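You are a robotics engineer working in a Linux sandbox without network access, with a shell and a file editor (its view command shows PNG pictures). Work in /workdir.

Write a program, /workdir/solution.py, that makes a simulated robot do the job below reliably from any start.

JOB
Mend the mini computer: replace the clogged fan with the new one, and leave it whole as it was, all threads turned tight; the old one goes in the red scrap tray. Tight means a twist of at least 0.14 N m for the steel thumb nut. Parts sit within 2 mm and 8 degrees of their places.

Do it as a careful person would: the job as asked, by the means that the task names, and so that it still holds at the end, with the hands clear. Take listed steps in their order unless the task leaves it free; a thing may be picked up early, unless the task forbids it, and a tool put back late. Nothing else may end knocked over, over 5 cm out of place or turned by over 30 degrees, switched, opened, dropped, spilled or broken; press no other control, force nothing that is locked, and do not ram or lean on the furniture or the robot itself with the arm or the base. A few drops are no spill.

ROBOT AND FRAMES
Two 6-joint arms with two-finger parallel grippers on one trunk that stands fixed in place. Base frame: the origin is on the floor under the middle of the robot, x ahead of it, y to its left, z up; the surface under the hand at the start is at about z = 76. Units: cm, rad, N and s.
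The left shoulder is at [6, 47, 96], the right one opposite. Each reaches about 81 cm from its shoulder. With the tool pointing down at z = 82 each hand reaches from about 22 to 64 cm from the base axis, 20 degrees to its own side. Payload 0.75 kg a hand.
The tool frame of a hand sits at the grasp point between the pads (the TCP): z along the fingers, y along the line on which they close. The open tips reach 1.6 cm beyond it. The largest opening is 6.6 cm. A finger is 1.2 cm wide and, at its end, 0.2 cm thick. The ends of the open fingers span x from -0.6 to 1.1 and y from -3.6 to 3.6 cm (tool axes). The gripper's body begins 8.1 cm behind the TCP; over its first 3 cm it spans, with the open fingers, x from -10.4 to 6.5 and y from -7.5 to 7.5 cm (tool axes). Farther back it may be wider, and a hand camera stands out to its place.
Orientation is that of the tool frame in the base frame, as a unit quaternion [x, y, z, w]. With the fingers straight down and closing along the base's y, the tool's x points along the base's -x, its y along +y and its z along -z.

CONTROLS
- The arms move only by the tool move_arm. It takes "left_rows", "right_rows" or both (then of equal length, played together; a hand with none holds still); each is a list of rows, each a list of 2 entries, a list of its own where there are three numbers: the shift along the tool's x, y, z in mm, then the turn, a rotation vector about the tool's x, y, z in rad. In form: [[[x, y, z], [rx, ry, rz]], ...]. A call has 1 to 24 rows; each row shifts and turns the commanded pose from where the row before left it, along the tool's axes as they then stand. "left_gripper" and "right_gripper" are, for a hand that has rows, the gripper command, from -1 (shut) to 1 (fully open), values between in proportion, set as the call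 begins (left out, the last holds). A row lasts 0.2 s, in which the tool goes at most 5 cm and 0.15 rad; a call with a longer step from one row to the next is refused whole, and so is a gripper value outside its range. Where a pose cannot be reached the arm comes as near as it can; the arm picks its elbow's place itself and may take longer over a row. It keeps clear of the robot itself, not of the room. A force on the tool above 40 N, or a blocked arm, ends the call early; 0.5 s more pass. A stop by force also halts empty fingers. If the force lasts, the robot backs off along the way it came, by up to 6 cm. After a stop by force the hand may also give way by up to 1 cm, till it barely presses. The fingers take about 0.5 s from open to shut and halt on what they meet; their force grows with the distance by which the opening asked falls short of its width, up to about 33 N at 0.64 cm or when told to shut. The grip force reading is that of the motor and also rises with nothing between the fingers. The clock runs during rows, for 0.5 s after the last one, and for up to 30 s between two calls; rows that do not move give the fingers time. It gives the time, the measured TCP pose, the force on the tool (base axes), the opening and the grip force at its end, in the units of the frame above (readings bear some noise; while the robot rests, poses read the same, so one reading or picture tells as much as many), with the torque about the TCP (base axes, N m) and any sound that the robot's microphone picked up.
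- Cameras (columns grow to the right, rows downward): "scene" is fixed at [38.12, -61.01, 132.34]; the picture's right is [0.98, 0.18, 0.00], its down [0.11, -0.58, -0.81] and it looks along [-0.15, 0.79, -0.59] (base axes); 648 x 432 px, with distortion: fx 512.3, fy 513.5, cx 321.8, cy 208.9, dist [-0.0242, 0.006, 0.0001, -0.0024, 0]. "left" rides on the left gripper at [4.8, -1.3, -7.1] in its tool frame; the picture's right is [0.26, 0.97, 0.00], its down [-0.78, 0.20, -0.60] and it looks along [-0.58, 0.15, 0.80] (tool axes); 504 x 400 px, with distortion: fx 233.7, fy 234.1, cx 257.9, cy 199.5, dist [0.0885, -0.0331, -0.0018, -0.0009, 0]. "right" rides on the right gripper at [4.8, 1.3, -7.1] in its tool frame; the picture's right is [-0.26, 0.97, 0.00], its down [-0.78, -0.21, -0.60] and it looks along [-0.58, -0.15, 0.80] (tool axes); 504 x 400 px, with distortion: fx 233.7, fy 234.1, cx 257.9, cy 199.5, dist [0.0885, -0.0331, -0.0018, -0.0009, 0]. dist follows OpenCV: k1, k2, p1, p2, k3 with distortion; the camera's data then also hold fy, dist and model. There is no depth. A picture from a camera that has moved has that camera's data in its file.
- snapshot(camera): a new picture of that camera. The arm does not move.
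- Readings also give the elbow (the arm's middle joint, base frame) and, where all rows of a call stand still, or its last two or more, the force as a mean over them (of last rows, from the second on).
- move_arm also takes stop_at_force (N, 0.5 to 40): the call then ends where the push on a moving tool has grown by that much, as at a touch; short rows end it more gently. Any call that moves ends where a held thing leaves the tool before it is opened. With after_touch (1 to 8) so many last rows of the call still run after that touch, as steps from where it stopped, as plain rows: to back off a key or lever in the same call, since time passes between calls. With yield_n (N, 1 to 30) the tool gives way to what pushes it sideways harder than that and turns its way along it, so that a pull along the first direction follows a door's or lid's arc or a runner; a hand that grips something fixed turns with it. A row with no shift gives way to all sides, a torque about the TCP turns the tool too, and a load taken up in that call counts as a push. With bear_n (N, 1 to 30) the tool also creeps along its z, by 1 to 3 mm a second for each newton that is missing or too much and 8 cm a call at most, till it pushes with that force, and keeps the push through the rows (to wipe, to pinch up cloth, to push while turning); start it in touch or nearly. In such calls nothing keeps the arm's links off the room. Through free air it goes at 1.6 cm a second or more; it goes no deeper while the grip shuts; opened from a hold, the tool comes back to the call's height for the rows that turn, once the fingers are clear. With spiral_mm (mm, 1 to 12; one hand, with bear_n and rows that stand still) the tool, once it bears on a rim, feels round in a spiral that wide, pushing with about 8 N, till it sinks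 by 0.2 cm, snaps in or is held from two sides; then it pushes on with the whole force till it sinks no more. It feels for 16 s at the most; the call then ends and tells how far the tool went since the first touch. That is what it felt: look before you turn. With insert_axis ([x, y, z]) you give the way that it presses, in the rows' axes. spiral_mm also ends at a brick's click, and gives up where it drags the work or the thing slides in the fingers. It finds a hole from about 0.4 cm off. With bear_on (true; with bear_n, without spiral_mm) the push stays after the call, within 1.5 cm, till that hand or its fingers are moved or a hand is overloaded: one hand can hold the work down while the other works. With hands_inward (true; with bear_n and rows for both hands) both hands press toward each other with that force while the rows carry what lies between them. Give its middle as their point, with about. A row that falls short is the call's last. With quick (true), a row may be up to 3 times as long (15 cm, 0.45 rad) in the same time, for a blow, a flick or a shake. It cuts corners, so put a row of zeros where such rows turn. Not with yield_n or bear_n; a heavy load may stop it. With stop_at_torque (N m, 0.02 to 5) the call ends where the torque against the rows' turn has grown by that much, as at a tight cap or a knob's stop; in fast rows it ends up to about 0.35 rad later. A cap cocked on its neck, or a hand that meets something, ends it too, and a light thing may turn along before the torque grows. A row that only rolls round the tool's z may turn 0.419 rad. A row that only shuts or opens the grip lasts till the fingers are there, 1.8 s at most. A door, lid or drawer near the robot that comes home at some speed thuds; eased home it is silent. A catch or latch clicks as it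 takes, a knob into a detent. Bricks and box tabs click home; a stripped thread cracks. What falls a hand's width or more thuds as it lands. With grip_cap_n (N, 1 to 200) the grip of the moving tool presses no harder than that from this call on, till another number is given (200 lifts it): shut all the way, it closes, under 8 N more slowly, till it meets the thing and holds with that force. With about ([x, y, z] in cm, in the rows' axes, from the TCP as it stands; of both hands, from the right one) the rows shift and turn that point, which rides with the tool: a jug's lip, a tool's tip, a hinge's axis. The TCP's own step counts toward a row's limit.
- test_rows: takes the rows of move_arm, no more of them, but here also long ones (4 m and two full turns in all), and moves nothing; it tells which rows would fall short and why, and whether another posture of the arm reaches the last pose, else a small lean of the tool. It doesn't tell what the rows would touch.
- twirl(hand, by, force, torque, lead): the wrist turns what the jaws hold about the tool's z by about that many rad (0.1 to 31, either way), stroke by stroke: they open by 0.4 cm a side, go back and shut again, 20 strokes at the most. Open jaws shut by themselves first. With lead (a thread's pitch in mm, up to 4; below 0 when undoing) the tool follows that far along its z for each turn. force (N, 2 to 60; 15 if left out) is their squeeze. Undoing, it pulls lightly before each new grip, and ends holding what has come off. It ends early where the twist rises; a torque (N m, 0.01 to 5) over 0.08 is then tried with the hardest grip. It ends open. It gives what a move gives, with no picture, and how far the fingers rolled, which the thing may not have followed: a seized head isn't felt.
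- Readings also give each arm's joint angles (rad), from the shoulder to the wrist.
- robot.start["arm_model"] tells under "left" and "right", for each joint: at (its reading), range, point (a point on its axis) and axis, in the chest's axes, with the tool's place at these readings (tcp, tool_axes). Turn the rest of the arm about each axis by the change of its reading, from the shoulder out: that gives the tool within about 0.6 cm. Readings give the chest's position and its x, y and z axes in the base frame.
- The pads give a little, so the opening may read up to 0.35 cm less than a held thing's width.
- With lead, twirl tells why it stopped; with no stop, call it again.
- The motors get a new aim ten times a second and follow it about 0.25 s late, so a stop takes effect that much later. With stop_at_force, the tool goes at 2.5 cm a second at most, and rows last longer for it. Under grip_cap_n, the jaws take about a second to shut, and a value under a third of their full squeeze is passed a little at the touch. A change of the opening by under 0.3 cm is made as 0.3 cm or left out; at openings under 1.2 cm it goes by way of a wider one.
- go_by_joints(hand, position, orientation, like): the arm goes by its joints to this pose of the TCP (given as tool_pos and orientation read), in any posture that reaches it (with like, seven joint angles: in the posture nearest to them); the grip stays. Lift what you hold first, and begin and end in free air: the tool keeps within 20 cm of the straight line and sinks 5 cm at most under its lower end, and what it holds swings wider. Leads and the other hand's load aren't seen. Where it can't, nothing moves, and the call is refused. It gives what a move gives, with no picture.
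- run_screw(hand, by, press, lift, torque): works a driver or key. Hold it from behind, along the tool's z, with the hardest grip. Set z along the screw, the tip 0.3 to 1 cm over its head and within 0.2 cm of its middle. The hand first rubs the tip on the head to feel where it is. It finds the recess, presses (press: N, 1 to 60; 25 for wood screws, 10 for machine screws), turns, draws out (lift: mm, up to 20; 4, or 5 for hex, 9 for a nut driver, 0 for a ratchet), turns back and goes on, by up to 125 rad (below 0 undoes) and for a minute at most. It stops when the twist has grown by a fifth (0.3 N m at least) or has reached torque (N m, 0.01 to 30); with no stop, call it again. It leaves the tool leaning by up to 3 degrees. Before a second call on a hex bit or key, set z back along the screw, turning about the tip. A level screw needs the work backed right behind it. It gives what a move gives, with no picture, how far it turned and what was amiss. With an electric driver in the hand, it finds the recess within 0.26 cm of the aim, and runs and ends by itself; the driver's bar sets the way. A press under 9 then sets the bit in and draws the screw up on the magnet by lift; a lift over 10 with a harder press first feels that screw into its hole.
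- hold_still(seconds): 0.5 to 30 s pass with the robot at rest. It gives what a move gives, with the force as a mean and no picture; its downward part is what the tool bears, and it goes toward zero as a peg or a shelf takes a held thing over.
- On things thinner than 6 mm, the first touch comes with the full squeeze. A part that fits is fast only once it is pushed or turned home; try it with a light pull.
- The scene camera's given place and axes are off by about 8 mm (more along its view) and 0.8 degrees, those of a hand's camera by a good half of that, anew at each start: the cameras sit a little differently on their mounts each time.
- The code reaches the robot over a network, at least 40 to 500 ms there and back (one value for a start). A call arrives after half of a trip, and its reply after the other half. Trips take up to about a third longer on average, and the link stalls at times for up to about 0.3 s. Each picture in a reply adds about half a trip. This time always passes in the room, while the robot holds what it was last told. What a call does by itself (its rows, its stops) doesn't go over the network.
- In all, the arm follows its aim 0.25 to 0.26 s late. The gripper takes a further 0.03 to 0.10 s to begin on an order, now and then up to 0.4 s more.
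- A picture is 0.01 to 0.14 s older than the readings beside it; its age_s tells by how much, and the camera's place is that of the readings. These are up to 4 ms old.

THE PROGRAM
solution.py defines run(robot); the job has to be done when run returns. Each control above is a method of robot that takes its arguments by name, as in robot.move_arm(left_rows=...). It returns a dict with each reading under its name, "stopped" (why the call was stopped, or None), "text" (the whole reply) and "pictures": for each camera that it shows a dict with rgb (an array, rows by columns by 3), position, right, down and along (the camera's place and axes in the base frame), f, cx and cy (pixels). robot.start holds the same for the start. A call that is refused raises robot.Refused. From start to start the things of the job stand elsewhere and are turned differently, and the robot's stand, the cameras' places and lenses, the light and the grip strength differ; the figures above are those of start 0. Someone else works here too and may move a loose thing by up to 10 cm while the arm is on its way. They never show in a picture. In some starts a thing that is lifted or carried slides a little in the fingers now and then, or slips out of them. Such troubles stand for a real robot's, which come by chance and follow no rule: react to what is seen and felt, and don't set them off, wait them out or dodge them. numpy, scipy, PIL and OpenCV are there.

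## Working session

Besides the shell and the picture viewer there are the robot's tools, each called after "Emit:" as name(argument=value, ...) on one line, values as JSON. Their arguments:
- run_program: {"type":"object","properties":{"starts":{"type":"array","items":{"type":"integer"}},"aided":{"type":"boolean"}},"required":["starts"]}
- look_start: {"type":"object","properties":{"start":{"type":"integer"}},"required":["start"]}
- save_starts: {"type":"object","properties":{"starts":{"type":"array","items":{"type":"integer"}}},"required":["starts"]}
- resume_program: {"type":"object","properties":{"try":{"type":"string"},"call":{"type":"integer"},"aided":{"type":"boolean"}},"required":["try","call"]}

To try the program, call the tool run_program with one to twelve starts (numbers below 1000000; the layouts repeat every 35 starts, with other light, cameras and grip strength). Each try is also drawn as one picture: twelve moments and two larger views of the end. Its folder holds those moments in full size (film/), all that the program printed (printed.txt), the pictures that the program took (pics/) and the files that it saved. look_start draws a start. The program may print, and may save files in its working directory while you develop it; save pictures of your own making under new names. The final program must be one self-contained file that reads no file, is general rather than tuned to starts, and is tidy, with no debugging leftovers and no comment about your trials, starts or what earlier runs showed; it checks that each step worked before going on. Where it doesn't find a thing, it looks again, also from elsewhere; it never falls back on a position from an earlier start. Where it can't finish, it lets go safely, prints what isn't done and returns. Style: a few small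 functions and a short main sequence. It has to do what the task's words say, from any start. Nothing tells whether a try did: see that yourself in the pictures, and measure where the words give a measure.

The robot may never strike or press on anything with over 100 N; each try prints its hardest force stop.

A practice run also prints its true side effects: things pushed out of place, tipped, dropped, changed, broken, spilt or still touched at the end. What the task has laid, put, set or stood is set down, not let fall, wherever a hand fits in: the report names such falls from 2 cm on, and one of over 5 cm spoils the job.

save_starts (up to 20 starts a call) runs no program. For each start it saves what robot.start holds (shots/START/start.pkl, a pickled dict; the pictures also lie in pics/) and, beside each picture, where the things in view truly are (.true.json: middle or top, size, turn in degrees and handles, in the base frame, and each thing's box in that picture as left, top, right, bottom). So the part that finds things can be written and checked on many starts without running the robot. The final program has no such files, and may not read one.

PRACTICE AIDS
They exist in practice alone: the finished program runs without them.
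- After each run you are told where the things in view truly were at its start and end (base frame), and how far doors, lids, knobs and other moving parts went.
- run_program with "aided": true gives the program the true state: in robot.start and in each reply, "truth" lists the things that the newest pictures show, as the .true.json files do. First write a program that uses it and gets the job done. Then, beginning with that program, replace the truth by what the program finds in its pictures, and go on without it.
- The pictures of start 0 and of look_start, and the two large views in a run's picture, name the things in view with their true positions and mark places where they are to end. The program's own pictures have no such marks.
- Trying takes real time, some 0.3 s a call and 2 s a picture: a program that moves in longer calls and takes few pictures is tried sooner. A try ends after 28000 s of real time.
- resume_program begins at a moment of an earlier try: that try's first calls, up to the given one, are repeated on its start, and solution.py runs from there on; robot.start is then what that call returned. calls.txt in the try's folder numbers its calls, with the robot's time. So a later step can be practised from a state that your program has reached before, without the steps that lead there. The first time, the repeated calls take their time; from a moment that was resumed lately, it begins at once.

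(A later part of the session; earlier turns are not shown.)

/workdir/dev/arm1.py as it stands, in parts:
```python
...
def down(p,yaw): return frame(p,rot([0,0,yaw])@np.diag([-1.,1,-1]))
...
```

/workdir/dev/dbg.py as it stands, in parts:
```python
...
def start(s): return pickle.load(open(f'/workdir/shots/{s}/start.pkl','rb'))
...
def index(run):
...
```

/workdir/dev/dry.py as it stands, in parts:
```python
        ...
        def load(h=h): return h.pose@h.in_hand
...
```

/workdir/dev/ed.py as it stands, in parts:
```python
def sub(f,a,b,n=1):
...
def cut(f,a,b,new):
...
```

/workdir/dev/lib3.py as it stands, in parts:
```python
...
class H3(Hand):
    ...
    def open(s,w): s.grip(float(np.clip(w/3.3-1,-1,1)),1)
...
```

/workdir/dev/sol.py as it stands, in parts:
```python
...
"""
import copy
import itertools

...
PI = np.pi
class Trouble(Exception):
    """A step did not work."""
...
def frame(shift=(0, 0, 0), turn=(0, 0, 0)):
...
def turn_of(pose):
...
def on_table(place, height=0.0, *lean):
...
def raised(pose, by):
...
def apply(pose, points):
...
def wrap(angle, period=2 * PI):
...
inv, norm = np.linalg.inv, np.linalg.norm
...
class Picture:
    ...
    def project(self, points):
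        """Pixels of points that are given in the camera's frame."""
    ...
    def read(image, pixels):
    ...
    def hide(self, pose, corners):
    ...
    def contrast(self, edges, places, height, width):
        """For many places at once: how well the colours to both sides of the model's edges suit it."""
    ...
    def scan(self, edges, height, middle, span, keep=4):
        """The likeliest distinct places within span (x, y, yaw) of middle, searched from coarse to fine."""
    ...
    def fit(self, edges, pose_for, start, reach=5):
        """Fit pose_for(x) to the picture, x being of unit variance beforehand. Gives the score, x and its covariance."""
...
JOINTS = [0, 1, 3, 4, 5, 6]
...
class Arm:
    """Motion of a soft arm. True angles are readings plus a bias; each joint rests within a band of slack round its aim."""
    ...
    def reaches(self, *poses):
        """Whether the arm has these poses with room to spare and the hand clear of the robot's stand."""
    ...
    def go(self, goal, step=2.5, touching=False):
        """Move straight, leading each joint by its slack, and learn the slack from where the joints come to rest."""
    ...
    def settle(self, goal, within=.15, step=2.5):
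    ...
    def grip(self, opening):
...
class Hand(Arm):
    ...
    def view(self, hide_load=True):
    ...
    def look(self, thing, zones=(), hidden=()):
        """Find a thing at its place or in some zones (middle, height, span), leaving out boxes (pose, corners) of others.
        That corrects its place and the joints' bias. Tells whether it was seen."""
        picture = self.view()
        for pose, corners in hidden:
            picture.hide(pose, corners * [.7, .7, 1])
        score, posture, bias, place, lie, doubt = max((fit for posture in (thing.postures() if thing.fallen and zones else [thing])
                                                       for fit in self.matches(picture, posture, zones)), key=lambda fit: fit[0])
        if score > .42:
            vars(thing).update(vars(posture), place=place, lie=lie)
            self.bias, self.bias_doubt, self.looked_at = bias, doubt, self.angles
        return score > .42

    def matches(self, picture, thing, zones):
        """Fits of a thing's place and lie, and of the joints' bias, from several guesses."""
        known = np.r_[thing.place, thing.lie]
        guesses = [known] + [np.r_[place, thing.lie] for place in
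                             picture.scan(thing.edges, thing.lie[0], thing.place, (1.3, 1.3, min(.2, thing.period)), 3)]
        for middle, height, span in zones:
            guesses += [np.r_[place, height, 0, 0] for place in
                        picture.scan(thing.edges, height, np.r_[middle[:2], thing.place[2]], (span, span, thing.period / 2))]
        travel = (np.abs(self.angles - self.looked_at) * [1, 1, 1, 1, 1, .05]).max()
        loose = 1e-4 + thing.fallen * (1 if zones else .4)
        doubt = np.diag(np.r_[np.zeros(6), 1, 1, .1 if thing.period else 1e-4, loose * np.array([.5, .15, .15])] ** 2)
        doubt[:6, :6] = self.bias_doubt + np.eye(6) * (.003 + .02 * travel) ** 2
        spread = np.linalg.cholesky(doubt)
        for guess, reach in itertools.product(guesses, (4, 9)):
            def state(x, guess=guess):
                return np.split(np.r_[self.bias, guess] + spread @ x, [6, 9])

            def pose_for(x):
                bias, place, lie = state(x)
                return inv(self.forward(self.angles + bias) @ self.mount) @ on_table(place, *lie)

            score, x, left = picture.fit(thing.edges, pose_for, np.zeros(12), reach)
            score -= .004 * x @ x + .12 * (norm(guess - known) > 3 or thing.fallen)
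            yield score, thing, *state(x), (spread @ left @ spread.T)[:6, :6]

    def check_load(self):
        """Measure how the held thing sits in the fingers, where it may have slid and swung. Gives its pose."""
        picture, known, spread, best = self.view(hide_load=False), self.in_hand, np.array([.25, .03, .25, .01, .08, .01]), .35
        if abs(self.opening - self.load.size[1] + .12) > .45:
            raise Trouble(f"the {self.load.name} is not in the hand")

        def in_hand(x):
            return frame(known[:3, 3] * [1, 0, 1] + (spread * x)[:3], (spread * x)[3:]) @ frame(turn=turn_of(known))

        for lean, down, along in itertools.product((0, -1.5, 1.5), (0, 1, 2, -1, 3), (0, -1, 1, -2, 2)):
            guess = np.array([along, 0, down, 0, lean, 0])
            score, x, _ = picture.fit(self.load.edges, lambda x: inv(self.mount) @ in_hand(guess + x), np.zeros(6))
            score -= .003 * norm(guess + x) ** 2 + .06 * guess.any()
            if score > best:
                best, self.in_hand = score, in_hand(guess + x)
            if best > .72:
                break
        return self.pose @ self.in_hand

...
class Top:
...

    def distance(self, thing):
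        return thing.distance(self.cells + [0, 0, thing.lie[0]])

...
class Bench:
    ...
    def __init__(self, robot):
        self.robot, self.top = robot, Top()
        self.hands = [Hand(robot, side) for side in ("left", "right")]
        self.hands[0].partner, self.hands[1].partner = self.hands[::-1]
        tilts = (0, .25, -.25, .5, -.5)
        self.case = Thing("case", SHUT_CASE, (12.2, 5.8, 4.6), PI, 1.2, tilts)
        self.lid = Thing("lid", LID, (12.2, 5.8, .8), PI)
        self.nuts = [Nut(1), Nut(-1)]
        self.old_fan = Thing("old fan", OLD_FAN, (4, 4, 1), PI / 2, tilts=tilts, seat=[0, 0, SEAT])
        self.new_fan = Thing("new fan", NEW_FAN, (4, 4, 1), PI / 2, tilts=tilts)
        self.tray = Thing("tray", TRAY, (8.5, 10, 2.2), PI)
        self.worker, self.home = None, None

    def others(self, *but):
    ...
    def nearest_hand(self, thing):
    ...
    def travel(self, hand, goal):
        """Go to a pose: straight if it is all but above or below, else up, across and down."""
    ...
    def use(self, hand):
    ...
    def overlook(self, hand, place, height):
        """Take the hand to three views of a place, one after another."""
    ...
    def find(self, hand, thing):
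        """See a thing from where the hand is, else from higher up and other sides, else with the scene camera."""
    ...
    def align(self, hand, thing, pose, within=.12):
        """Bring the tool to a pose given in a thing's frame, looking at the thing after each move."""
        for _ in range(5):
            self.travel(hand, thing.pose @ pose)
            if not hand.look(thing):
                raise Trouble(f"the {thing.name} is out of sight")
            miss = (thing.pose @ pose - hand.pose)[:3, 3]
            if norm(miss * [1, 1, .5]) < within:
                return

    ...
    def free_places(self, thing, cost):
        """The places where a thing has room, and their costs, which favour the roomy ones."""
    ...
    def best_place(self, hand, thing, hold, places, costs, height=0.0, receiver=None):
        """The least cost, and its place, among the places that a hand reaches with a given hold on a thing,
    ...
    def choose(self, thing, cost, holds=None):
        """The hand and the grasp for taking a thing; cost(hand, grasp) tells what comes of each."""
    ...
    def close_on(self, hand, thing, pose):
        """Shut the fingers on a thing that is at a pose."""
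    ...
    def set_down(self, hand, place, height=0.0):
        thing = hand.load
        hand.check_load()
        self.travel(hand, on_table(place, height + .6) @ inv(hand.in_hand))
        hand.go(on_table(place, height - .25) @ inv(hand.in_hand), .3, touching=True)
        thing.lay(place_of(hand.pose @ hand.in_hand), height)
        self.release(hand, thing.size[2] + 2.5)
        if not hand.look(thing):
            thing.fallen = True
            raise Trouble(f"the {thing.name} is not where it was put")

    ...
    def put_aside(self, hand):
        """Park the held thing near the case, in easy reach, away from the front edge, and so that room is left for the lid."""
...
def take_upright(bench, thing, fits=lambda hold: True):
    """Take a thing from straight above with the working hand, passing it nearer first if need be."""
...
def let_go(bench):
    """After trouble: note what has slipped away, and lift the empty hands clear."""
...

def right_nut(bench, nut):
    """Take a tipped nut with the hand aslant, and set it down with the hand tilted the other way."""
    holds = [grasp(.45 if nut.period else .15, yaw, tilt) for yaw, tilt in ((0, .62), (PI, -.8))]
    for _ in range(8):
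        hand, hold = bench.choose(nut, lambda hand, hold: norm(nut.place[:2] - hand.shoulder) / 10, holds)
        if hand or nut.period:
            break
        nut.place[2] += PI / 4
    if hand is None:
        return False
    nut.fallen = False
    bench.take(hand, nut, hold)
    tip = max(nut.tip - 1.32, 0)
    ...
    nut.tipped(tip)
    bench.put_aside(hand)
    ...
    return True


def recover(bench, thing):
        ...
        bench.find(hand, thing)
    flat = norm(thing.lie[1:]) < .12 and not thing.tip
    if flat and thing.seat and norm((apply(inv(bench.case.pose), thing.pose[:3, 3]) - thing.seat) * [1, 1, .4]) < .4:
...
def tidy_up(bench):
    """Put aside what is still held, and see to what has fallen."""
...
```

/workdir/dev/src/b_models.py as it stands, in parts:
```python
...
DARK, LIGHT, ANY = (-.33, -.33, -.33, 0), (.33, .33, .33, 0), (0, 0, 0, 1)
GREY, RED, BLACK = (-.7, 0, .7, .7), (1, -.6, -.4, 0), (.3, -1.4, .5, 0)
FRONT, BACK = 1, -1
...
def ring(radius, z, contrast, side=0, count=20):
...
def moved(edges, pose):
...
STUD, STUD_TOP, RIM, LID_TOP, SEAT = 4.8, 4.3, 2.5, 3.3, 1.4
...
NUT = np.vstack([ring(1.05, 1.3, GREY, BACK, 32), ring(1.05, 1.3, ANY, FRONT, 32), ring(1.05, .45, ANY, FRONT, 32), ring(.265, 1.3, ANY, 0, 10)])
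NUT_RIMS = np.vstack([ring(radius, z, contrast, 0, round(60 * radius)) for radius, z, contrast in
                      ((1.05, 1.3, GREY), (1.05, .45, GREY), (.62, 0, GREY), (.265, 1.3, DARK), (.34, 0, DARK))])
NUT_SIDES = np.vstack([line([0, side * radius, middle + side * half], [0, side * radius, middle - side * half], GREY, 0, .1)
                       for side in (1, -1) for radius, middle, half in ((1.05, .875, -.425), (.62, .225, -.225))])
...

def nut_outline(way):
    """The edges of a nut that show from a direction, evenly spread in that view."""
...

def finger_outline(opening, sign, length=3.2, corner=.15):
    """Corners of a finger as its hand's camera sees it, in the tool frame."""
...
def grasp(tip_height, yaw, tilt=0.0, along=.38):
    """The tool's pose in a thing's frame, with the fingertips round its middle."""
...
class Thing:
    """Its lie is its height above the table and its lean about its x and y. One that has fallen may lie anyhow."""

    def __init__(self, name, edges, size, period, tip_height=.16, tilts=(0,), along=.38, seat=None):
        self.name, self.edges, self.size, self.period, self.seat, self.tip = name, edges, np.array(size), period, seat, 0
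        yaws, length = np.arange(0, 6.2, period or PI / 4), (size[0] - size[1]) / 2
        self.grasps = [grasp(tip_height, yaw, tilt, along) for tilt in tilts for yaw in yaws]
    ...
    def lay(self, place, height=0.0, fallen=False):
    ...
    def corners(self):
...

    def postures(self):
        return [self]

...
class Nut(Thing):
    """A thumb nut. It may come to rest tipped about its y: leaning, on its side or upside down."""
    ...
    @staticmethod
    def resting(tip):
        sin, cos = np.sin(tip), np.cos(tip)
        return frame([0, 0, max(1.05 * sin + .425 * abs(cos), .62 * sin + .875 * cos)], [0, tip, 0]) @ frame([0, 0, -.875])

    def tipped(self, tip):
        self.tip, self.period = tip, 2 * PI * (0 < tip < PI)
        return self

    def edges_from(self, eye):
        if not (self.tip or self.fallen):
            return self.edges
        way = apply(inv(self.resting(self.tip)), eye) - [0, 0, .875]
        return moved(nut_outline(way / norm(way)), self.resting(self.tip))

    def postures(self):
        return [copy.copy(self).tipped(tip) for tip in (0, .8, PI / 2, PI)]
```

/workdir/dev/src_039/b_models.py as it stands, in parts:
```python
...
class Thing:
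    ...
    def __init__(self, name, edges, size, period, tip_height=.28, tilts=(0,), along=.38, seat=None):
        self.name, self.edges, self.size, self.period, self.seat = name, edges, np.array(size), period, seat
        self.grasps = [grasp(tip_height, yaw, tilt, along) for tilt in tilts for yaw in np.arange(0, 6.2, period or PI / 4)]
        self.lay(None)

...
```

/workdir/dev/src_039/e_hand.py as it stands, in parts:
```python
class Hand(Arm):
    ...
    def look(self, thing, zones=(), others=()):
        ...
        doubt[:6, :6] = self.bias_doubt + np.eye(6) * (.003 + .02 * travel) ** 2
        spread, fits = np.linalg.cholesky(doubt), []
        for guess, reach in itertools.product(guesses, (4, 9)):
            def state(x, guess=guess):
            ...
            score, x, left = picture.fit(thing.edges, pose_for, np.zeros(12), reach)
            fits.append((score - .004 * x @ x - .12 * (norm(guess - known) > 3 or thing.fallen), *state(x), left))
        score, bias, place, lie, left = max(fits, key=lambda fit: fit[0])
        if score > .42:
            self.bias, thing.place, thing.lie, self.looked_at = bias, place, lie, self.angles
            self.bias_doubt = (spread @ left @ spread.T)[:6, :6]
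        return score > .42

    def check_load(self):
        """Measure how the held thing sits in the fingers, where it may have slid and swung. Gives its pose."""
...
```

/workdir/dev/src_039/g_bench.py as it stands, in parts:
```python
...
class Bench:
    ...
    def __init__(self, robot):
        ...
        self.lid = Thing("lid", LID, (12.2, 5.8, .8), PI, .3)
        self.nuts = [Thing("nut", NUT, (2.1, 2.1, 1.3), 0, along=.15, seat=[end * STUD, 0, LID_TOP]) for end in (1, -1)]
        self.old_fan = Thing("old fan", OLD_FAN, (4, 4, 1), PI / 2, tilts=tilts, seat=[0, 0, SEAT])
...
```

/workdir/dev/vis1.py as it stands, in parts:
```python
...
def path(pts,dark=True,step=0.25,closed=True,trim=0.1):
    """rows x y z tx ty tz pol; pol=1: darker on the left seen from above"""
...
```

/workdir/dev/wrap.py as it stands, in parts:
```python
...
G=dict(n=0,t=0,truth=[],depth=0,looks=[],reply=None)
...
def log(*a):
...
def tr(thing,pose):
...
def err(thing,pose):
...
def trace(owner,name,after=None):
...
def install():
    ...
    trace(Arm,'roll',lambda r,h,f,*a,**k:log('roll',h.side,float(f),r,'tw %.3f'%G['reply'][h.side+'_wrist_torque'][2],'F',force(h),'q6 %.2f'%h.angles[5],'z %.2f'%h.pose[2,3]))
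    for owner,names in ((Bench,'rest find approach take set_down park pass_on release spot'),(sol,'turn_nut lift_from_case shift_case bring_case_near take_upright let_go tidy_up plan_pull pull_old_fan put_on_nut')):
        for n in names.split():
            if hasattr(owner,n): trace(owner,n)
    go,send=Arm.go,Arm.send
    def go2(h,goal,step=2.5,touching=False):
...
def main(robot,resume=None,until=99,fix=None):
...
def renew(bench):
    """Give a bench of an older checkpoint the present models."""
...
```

```bash
cd /workdir/dev; python - <<'E'
from ed import *
sub('a','import copy\n','')
sub('b','GREY, RED, BLACK = (-.7, 0, .7, .7), (1, -.6, -.4, 0), (.3, -1.4, .5, 0)','GREY, RED, BLACK, HOLE = (-.7, 0, .7, .7), (1, -.6, -.4, 0), (.3, -1.4, .5, 0), (.4, -.33, -1, .5)')
cut('b','NUT_RIMS =','NUT_SIDES','''NUT_RIMS = np.vstack([ring(1.05, 1.3, GREY, 0, 63), ring(1.05, .45, GREY, 0, 63), ring(.62, 0, GREY, 0, 37),
                      ring(.265, 1.3, HOLE, 0, 32), ring(.34, 0, HOLE, 0, 41)])
''')
cut('b','def nut_outline(','def finger_outline(','''def resting(tip):
    """The pose of a nut that rests on the table, tipped about y: leaning, on its side or upside down."""
    sin, cos = np.sin(tip), np.cos(tip)
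    return frame([0, 0, max(1.05 * sin + .425 * abs(cos), .62 * sin + .875 * cos)], [0, tip, 0]) @ frame([0, 0, -.875])


def nut_outline(tip, pose, camera):
    """The edges of a tipped nut that show to a camera, evenly spread in its view."""
    way = apply(inv(pose @ resting(tip)), camera[:3, 3]) - [0, 0, .875]
    way /= norm(way)
    edges = np.vstack([NUT_RIMS, moved(NUT_SIDES, frame(turn=[0, 0, np.arctan2(way[1], way[0])]))])
    edges[:len(NUT_RIMS), 3:6] *= 1 if way[2] > 0 else -1
    x, y, z = (edges[:, None, :3] + np.arange(.1, 2.5, .1)[:, None] * way).T
    edges = edges[~np.any((np.hypot(x, y) < np.where(z > .45, 1.04, .61)) & (np.abs(z - .65) < .645), 0)]
    return moved(edges[np.diff(np.cumsum(norm(np.cross(edges[:, 3:6], way), axis=1)) // 1.5, prepend=0) > 0], resting(tip))


''')
s=open('src/b_models.py').read();s=s[:s.index('\n    def postures(self):')]+'\n\n';open('src/b_models.py','w').write(s)
sub('b','''self.period, self.seat, self.tip = name, edges, np.array(size), period, seat, 0
''','''self.period, self.seat = name, edges, np.array(size), period, seat
        self.tip = self.undone = 0.0
''')
sub('b','''One that has fallen may lie anyhow."""''','''One that has fallen may lie anyhow.
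    Of a nut, tip and undone tell how far it is tipped over and unscrewed."""''')
sub('g','[Nut(1), Nut(-1)]','''[Thing("nut", NUT, (2.1, 2.1, 1.3), 0, along=.15, seat=[end * STUD, 0, LID_TOP]) for end in (1, -1)]''')
cut('e','        score, posture, bias','        travel = (np','''        known = np.r_[thing.place, thing.lie]
        guesses = [known] + [np.r_[place, thing.lie] for place in
                             picture.scan(thing.edges, thing.lie[0], thing.place, (1.3, 1.3, min(.2, thing.period)), 3)]
        for middle, height, span in zones:
            guesses += [np.r_[place, height, 0, 0] for place in
                        picture.scan(thing.edges, height, np.r_[middle[:2], thing.place[2]], (span, span, thing.period / 2))]
''')
sub('e','        spread = np.linalg.cholesky(doubt)\n','        spread, fits = np.linalg.cholesky(doubt), []\n')
cut('e','            score -= .004 * x @ x + .12','    def check_load','''            fits.append((score - .004 * x @ x - .12 * (norm(guess - known) > 3 or thing.fallen), *state(x), left))
        score, bias, place, lie, left = max(fits, key=lambda fit: fit[0])
        if score > .42:
            self.bias, thing.place, thing.lie, self.looked_at = bias, place, lie, self.angles
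            self.bias_doubt = (spread @ left @ spread.T)[:6, :6]
        return score > .42

''')
sub('f','''    def distance(self, thing):''','''    def greyness(self, picture, things):
        """By how much each cell of the bare top is greyer than all round it, as a stray nut makes it."""
        for thing in things:
            picture.hide(thing.pose, thing.corners())
        points = apply(inv(picture.camera), self.cells + [0, 0, 1.4])
        pixels = picture.project(points)
        red, _, blue = picture.image.transpose(2, 0, 1)
        grey = cv2.GaussianBlur(picture.read((blue - red) / (picture.image.mean(2) + .1), pixels), (0, 0), 1)
        around = cv2.dilate(grey, cv2.circle(np.zeros((15, 15), np.uint8), (7, 7), 7, 1))
        bare = cv2.morphologyEx(self.bare.astype(np.uint8), cv2.MORPH_CLOSE, np.ones((13, 13)))
        return (grey - around) * bare * (picture.read(picture.hidden, pixels) == 0) * (points[..., 2] > 1) * (norm(points, axis=2) < 34)

    def distance(self, thing):''')
sub('g','''        thing = hand.load
        hand.check_load()
''','''        thing = hand.load
        if not thing.tip:
            hand.check_load()
''')
sub('g','        if not hand.look(thing):\n            thing.fallen','        if not (thing.tip or hand.look(thing)):\n            thing.fallen')
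cut('h','def right_nut','    flat = norm','''def fit_posture(picture, nut, tip, yaw):
    """The score, x and y of a nut that is tipped in a given way."""
    place, spread = np.r_[nut.place[:2], yaw], np.array([.3, .3, .2, .03, .03, .12])
    edges = nut_outline(tip, on_table(place, nut.lie[0]), picture.camera)
    places = place + np.array(list(itertools.product(np.arange(-1.2, 1.3, .1), np.arange(-1.2, 1.3, .1), [0])))
    pose = on_table(places[picture.contrast(edges, places, nut.lie[0], .1).argmax()], nut.lie[0])
    score, x, _ = picture.fit(edges, lambda x: inv(picture.camera) @ pose @ frame(*np.split(spread * x, 2)), np.zeros(6), 3)
    return score - .004 * x @ x + .08 * (tip > 1), *apply(pose, (spread * x)[:3])[:2]


def examine_nut(bench, hand, nut):
    """Tell from three sides how a nut is tipped, and whether it is there at all."""
    postures = [(0, 0), (PI, 0), *itertools.product((.8, PI / 2), np.arange(18) * PI / 9)]
    pictures = [hand.view() for _ in bench.overlook(hand, nut.place, 8 + nut.lie[0])]
    fits = np.array([[fit_posture(picture, nut, *posture) for picture in pictures] for posture in postures])
    best = fits[..., 0].mean(1).argmax()
    if fits[best, :, 0].mean() > .45:
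        nut.tip, nut.place = postures[best][0], np.r_[np.median(fits[best, :, 1:], 0), postures[best][1]]
    return fits[best, :, 0].mean() > .45


def find_nut(bench, hand, nut):
    """Seek a fallen nut as a grey spot on the table, else by its rims."""
    last = nut.place, nut.lie[0]
    grey = np.max([bench.top.greyness(hand.view(), bench.others(nut)) for _ in bench.overlook(hand, nut.place, 13)], 0)
    nut.lay(bench.top.cells.reshape(-1, 3)[grey.argmax()] * [1, 1, 0], fallen=True)
    if not (grey.max() > .05 and examine_nut(bench, hand, nut)):
        nut.lay(*last, fallen=True)
        bench.find(hand, nut)
        if not examine_nut(bench, hand, nut):
            raise Trouble("a nut is not to be found")


def right_nut(bench, nut):
    """Take a tipped nut with the hand aslant, and set it down with the hand tilted the other way. Tells whether a hand was fit to."""
    yaws = np.arange(8) * PI / 4 if nut.tip == PI else [0]
    holds = [grasp(.15 if nut.tip == PI else .45, yaw + turn, tilt) for yaw in yaws for turn, tilt in ((0, .62), (PI, -.8))]
    hand, hold = bench.choose(nut, lambda hand, hold: norm(nut.place[:2] - hand.shoulder) / 10 - 3 * hold[2, 0], holds)
    if hand is None:
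        return False
    bench.use(hand).grip(4.2)
    for above in (4, 1.8):
        bench.travel(hand, raised(nut.pose @ hold, above))
        nut.edges = nut_outline(nut.tip, nut.pose, hand.pose @ hand.mount)
        hand.look(nut)
        nut.edges = NUT
    hand.settle(nut.pose @ hold, .15, .5)
    bench.close_on(hand, nut, nut.pose)
    turn, middle = min(nut.tip, 1.32), apply(hand.in_hand @ resting(nut.tip), [0, 0, .875])
    nut.tip -= turn
    hand.in_hand = frame(middle, [0, np.sign(hold[2, 0]) * turn, 0]) @ frame(turn=turn_of(hand.in_hand))
    hand.in_hand = hand.in_hand @ frame(-apply(resting(nut.tip), [0, 0, .875]))
    bench.put_aside(hand)
    nut.fallen = True
    return True


def recover(bench, thing):
    """Find a thing that has fallen. Unless it lies flat on the table or back on its seat, put it so."""
    hand = bench.use(bench.nearest_hand(thing))
    hand.grip(6.6)
    thing.fallen = True
    if thing in bench.nuts:
        find_nut(bench, hand, thing)
    else:
        next(bench.overlook(hand, thing.place, 9))
        bench.find(hand, thing)
''')
s=open('wrap.py').read()
s=s.replace("take_upright let_go","take_upright right_nut recover find_nut let_go")
s=s.replace("    go,send=Arm.go,Arm.send","    trace(sol,'examine_nut',lambda r,b,h,n:log('examine',bool(r),'tip %.2f'%n.tip,n.place,n.lie,err(n,n.pose),G.pop('post','')))\n    fp=sol.fit_posture\n    def fp2(p,n,tip,yaw):\n        r=fp(p,n,tip,yaw);d=G.setdefault('pd',{});d.setdefault((tip,yaw),[]).append(r[0])\n        if len(d)==38 and len(d[tip,yaw])==3: G['post']=np.array([max(np.mean(v) for k,v in d.items() if k[0]==t) for t in (0,.8,PI/2,PI)]);del G['pd']\n        return r\n    sol.fit_posture=fp2\n    go,send=Arm.go,Arm.send")
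open('wrap.py','w').write(s)
E
python build.py; cat > exp.py <<'E'
import wrap as W,sol,pickle,glob
from sol import *
from wrap import G,log
def which(robot,runs,step):
    """The checkpoint whose arm state is that of robot.start."""
    def d(r):
        b,_=pickle.load(open('/workdir/runs/%s/ck/%d.pkl'%(r,step),'rb'))
        return sum(norm(h.angles-np.array(robot.start[h.side+'_joint angles'])[JOINTS]) for h in b.hands)
    return min(runs,key=d)
def marks(run):
    return {int(a):int(b) for a,b in (x.split(':') for x in open('/workdir/runs/%s/printed.txt'%run).read().split('cpu')[-1].split()[1:])}
def drop(bench,thing,height,tilt):
    """Let a thing fall from a tilted hand."""
    hand=bench.worker;take_upright(bench,thing)
    places,costs=bench.free_places(thing,lambda p:norm(p[:,:2]-[42,hand.sign*15],axis=1))
    place=bench.best_place(hand,thing,inv(hand.in_hand),places,costs)[1]
    pose=on_table(place,height)@inv(hand.in_hand);bench.travel(hand,pose)
    for t in (tilt,-tilt,tilt/2):
        if hand.reaches(pose@frame(turn=[0,t,0])): hand.go(pose@frame(turn=[0,t,0]));break
    hand.grip(6.6);hand.view();log('DROPPED',W.tr(thing,on_table(place)))
    thing.lay(place,fallen=True);hand.load=None
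def drops(plan):
    todo=list(plan)
    def dropping(bench):
        if not G.get('renewed'): W.renew(bench);G['renewed']=1
        while todo:
            i,h,t=todo.pop(0);drop(bench,bench.nuts[i],h,t);let_go(bench);sol.tidy_up(bench)
            bench.worker.view();print('after',W.tr(bench.nuts[i],bench.nuts[i].pose))
        raise SystemExit
    return dropping
E
cat > ../solution.py <<'E'
import sys
sys.path.insert(0,'/workdir/dev')
import wrap,exp,sol
def run(robot):
    r=exp.which(robot,['039_start22','039_start6','039_start12','039_start14'],3)
    sol.take_off_lid=exp.drops([(0,4,.8),(1,3,-1),(0,5,-.6),(1,4,1.)])
    wrap.main(robot,resume=(r,3))
E
```

```text
(no output)
```

Emit:
resume_program(try="039_start6", call=296, aided=true)

```text
start 6: the program ran to its end; ended at 813 s after 138 calls; force stops 0; side effects: none; picture: runs/045_start6/film.png
truly, at the start (base frame, cm): mini computer case middle [46.0, 2.4, 78.1], turned -107.0 degrees; vented lid middle [46.0, 2.4, 78.9], turned -107.0 degrees; new fan middle [37.5, -8.3, 76.5], turned 103.0 degrees; steel thumb nut middle [47.4, 7.0, 80.0], turned -107.0 degrees; steel thumb nut middle [44.6, -2.2, 80.0], turned -107.0 degrees; clogged fan middle [46.0, 2.4, 77.9], turned -107.0 degrees; red scrap tray top [36.1, -20.5, 76.4], turned 12.0 degrees; red scrap tray middle [36.1, -20.5, 77.1], turned 12.0 degrees; empty white reel middle [48.5, -24.5, 77.2], turned -70.0 degrees; soldering iron middle [61.1, 19.4, 79.9], turned -90.0 degrees; soldering iron rest middle [61.0, 21.0, 78.3], turned -90.0 degrees; green practice board middle [54.5, 31.5, 77.4], turned -90.0 degrees; kitchen scale tare button middle [57.4, -17.5, 77.9], slid to -0.0 (shut 0.0, open 0.2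); steel board holder middle [54.5, 31.5, 76.7], turned -90.0 degrees; mug middle [58.0, -32.0, 80.7], turned -120.0 degrees
truly, at the end (base frame, cm): mini computer case middle [44.8, 8.6, 78.1], turned -132.0 degrees; vented lid middle [44.8, 8.6, 79.0], turned -131.0 degrees; new fan middle [37.5, -8.3, 76.5], turned 103.0 degrees; steel thumb nut middle [40.3, 17.4, 76.6], turned 107.0 degrees; steel thumb nut middle [38.2, 12.4, 76.6], turned -137.0 degrees; clogged fan middle [44.8, 8.6, 77.9], turned -132.0 degrees; red scrap tray top [36.1, -20.5, 76.4], turned 12.0 degrees; soldering iron rest middle [61.0, 21.0, 78.3], turned -90.0 degrees; steel board holder middle [54.5, 31.5, 76.7], turned -90.0 degrees; red scrap tray middle [36.1, -20.5, 77.1], turned 12.0 degrees; empty white reel middle [48.5, -24.5, 77.2], turned -70.0 degrees; soldering iron lead middle [72.3, 6.6, 76.6]; kitchen scale middle [66.0, -12.0, 76.9], turned -90.0 degrees; mug middle [58.0, -32.0, 80.7], turned -120.0 degrees; top desk drawer middle [43.5, -16.9, 61.8], slid to 0.0 (shut 0.0, open 36.0)
truly, parts that move: kitchen scale tare button slides from 0 (shut) to 2 (open) mm: -0 at the start, -0 to -0 on the way, -0 at the end; top desk drawer slides from 0 (shut) to 360 (open) mm: 0 at the start, 0 to 0 on the way, 0 at the end; second bay contact spring slides from 0 (shut) to 2 (open) mm: -0 at the start, -0 to -0 on the way, -0 at the end
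after {'name': 'steel thumb nut', 'centre': [40.6, 15.4, 76.6], 'size': [2.1, 2.1, 1.3], 'yaw': 96.0, 'tilt': 0, 'foot_top_z': [76.0, 77.3]}
after {'name': 'steel thumb nut', 'centre': [37.0, 11.5, 76.6], 'size': [2.1, 2.1, 1.3], 'yaw': -137.0, 'tilt': 0, 'foot_top_z': [76.0, 77.3]}
after {'name': 'steel thumb nut', 'centre': [40.3, 17.4, 76.6], 'size': [2.1, 2.1, 1.3], 'yaw': 107.0, 'tilt': 0, 'foot_top_z': [76.0, 77.3]}
after {'name': 'steel thumb nut', 'centre': [38.2, 12.4, 76.6], 'size': [2.1, 2.1, 1.3], 'yaw': -137.0, 'tilt': 0, 'foot_top_z': [76.0, 77.3]}
calls 434 t 810.7 cpu 12 3:296
```

```bash
cd /workdir; ls; ls dev; ls runs | tail -20; grep -h "DROPPED\|examine" runs/045_start6/log.txt | head -30
```

```text
dev
pics
runs
shots
solution.py
start0
X.pkl
X2.pkl
__pycache__
a1
a1.py
a2
a2.py
a3
a3.py
a4.py
a5.py
arm1.py
base0.py
build.py
cam.py
dbg.py
dry.py
e1.py
ed.py
exp.py
f1.py
f2.py
f3.py
fit0.pkl
fit18.pkl
fit26.pkl
fit4.pkl
kin.py
lib2.py
lib3.py
lv.py
m.py
m2.py
mont.py
o.png
pv.py
q.py
reach.py
rect.py
scene0.png
scene1.png
scene2.png
sol.py
sol_wrap.py
src
src_034
src_038
src_039
summ.py
t1.py
t10.py
t11.py
t12.py
t13.py
t14.py
t15.py
t16.py
t2.py
t3.py
t4.py
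t5.py
t6.py
t7.py
t8.py
t9.py
tune.py
vis1.py
vv.py
wrap.py
038_start3
038_start7
039_start1
039_start12
039_start14
039_start21
039_start22
039_start23
039_start25
039_start28
039_start29
039_start6
039_start7
039_start8
040_start25
041_start25
042_start22
043_start6
044_start22
045_start6
 313  555.6 DROPPED {'name': 'steel thumb nut', 'centre': [40.6, 15.4, 76.6], 'size': [2.1, 2.1, 1.3], 'yaw': 96.0, 'tilt': 0, 'foot_top_z': [76.0, 77.3]}
 332  601.4       examine True tip 0.00 [41.04 16.06  0.  ] [0. 0. 0.] err [0.44 0.66 0.  ] 0.0 tilt 0 [0.76 0.41 0.41 0.52]
 347  625.6 DROPPED {'name': 'steel thumb nut', 'centre': [37.0, 11.5, 76.6], 'size': [2.1, 2.1, 1.3], 'yaw': -137.0, 'tilt': 0, 'foot_top_z': [76.0, 77.3]}
 366  672.9       examine True tip 0.00 [37.57 12.14  0.  ] [0. 0. 0.] err [0.57 0.64 0.  ] 0.0 tilt 0 [0.81 0.44 0.42 0.53]
 381  694.9 DROPPED {'name': 'steel thumb nut', 'centre': [40.3, 17.4, 76.6], 'size': [2.1, 2.1, 1.3], 'yaw': 107.0, 'tilt': 0, 'foot_top_z': [76.0, 77.3]}
 399  739.3       examine True tip 0.00 [40.69 18.01  0.  ] [0. 0. 0.] err [0.39 0.61 0.  ] 0.0 tilt 0 [0.75 0.42 0.42 0.51]
 414  763.4 DROPPED {'name': 'steel thumb nut', 'centre': [38.2, 12.4, 76.6], 'size': [2.1, 2.1, 1.3], 'yaw': -137.0, 'tilt': 0, 'foot_top_z': [76.0, 77.3]}
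 433  810.7       examine True tip 0.00 [38.71 12.93  0.  ] [0. 0. 0.] err [0.51 0.53 0.  ] 0.0 tilt 0 [0.78 0.43 0.42 0.51]
```

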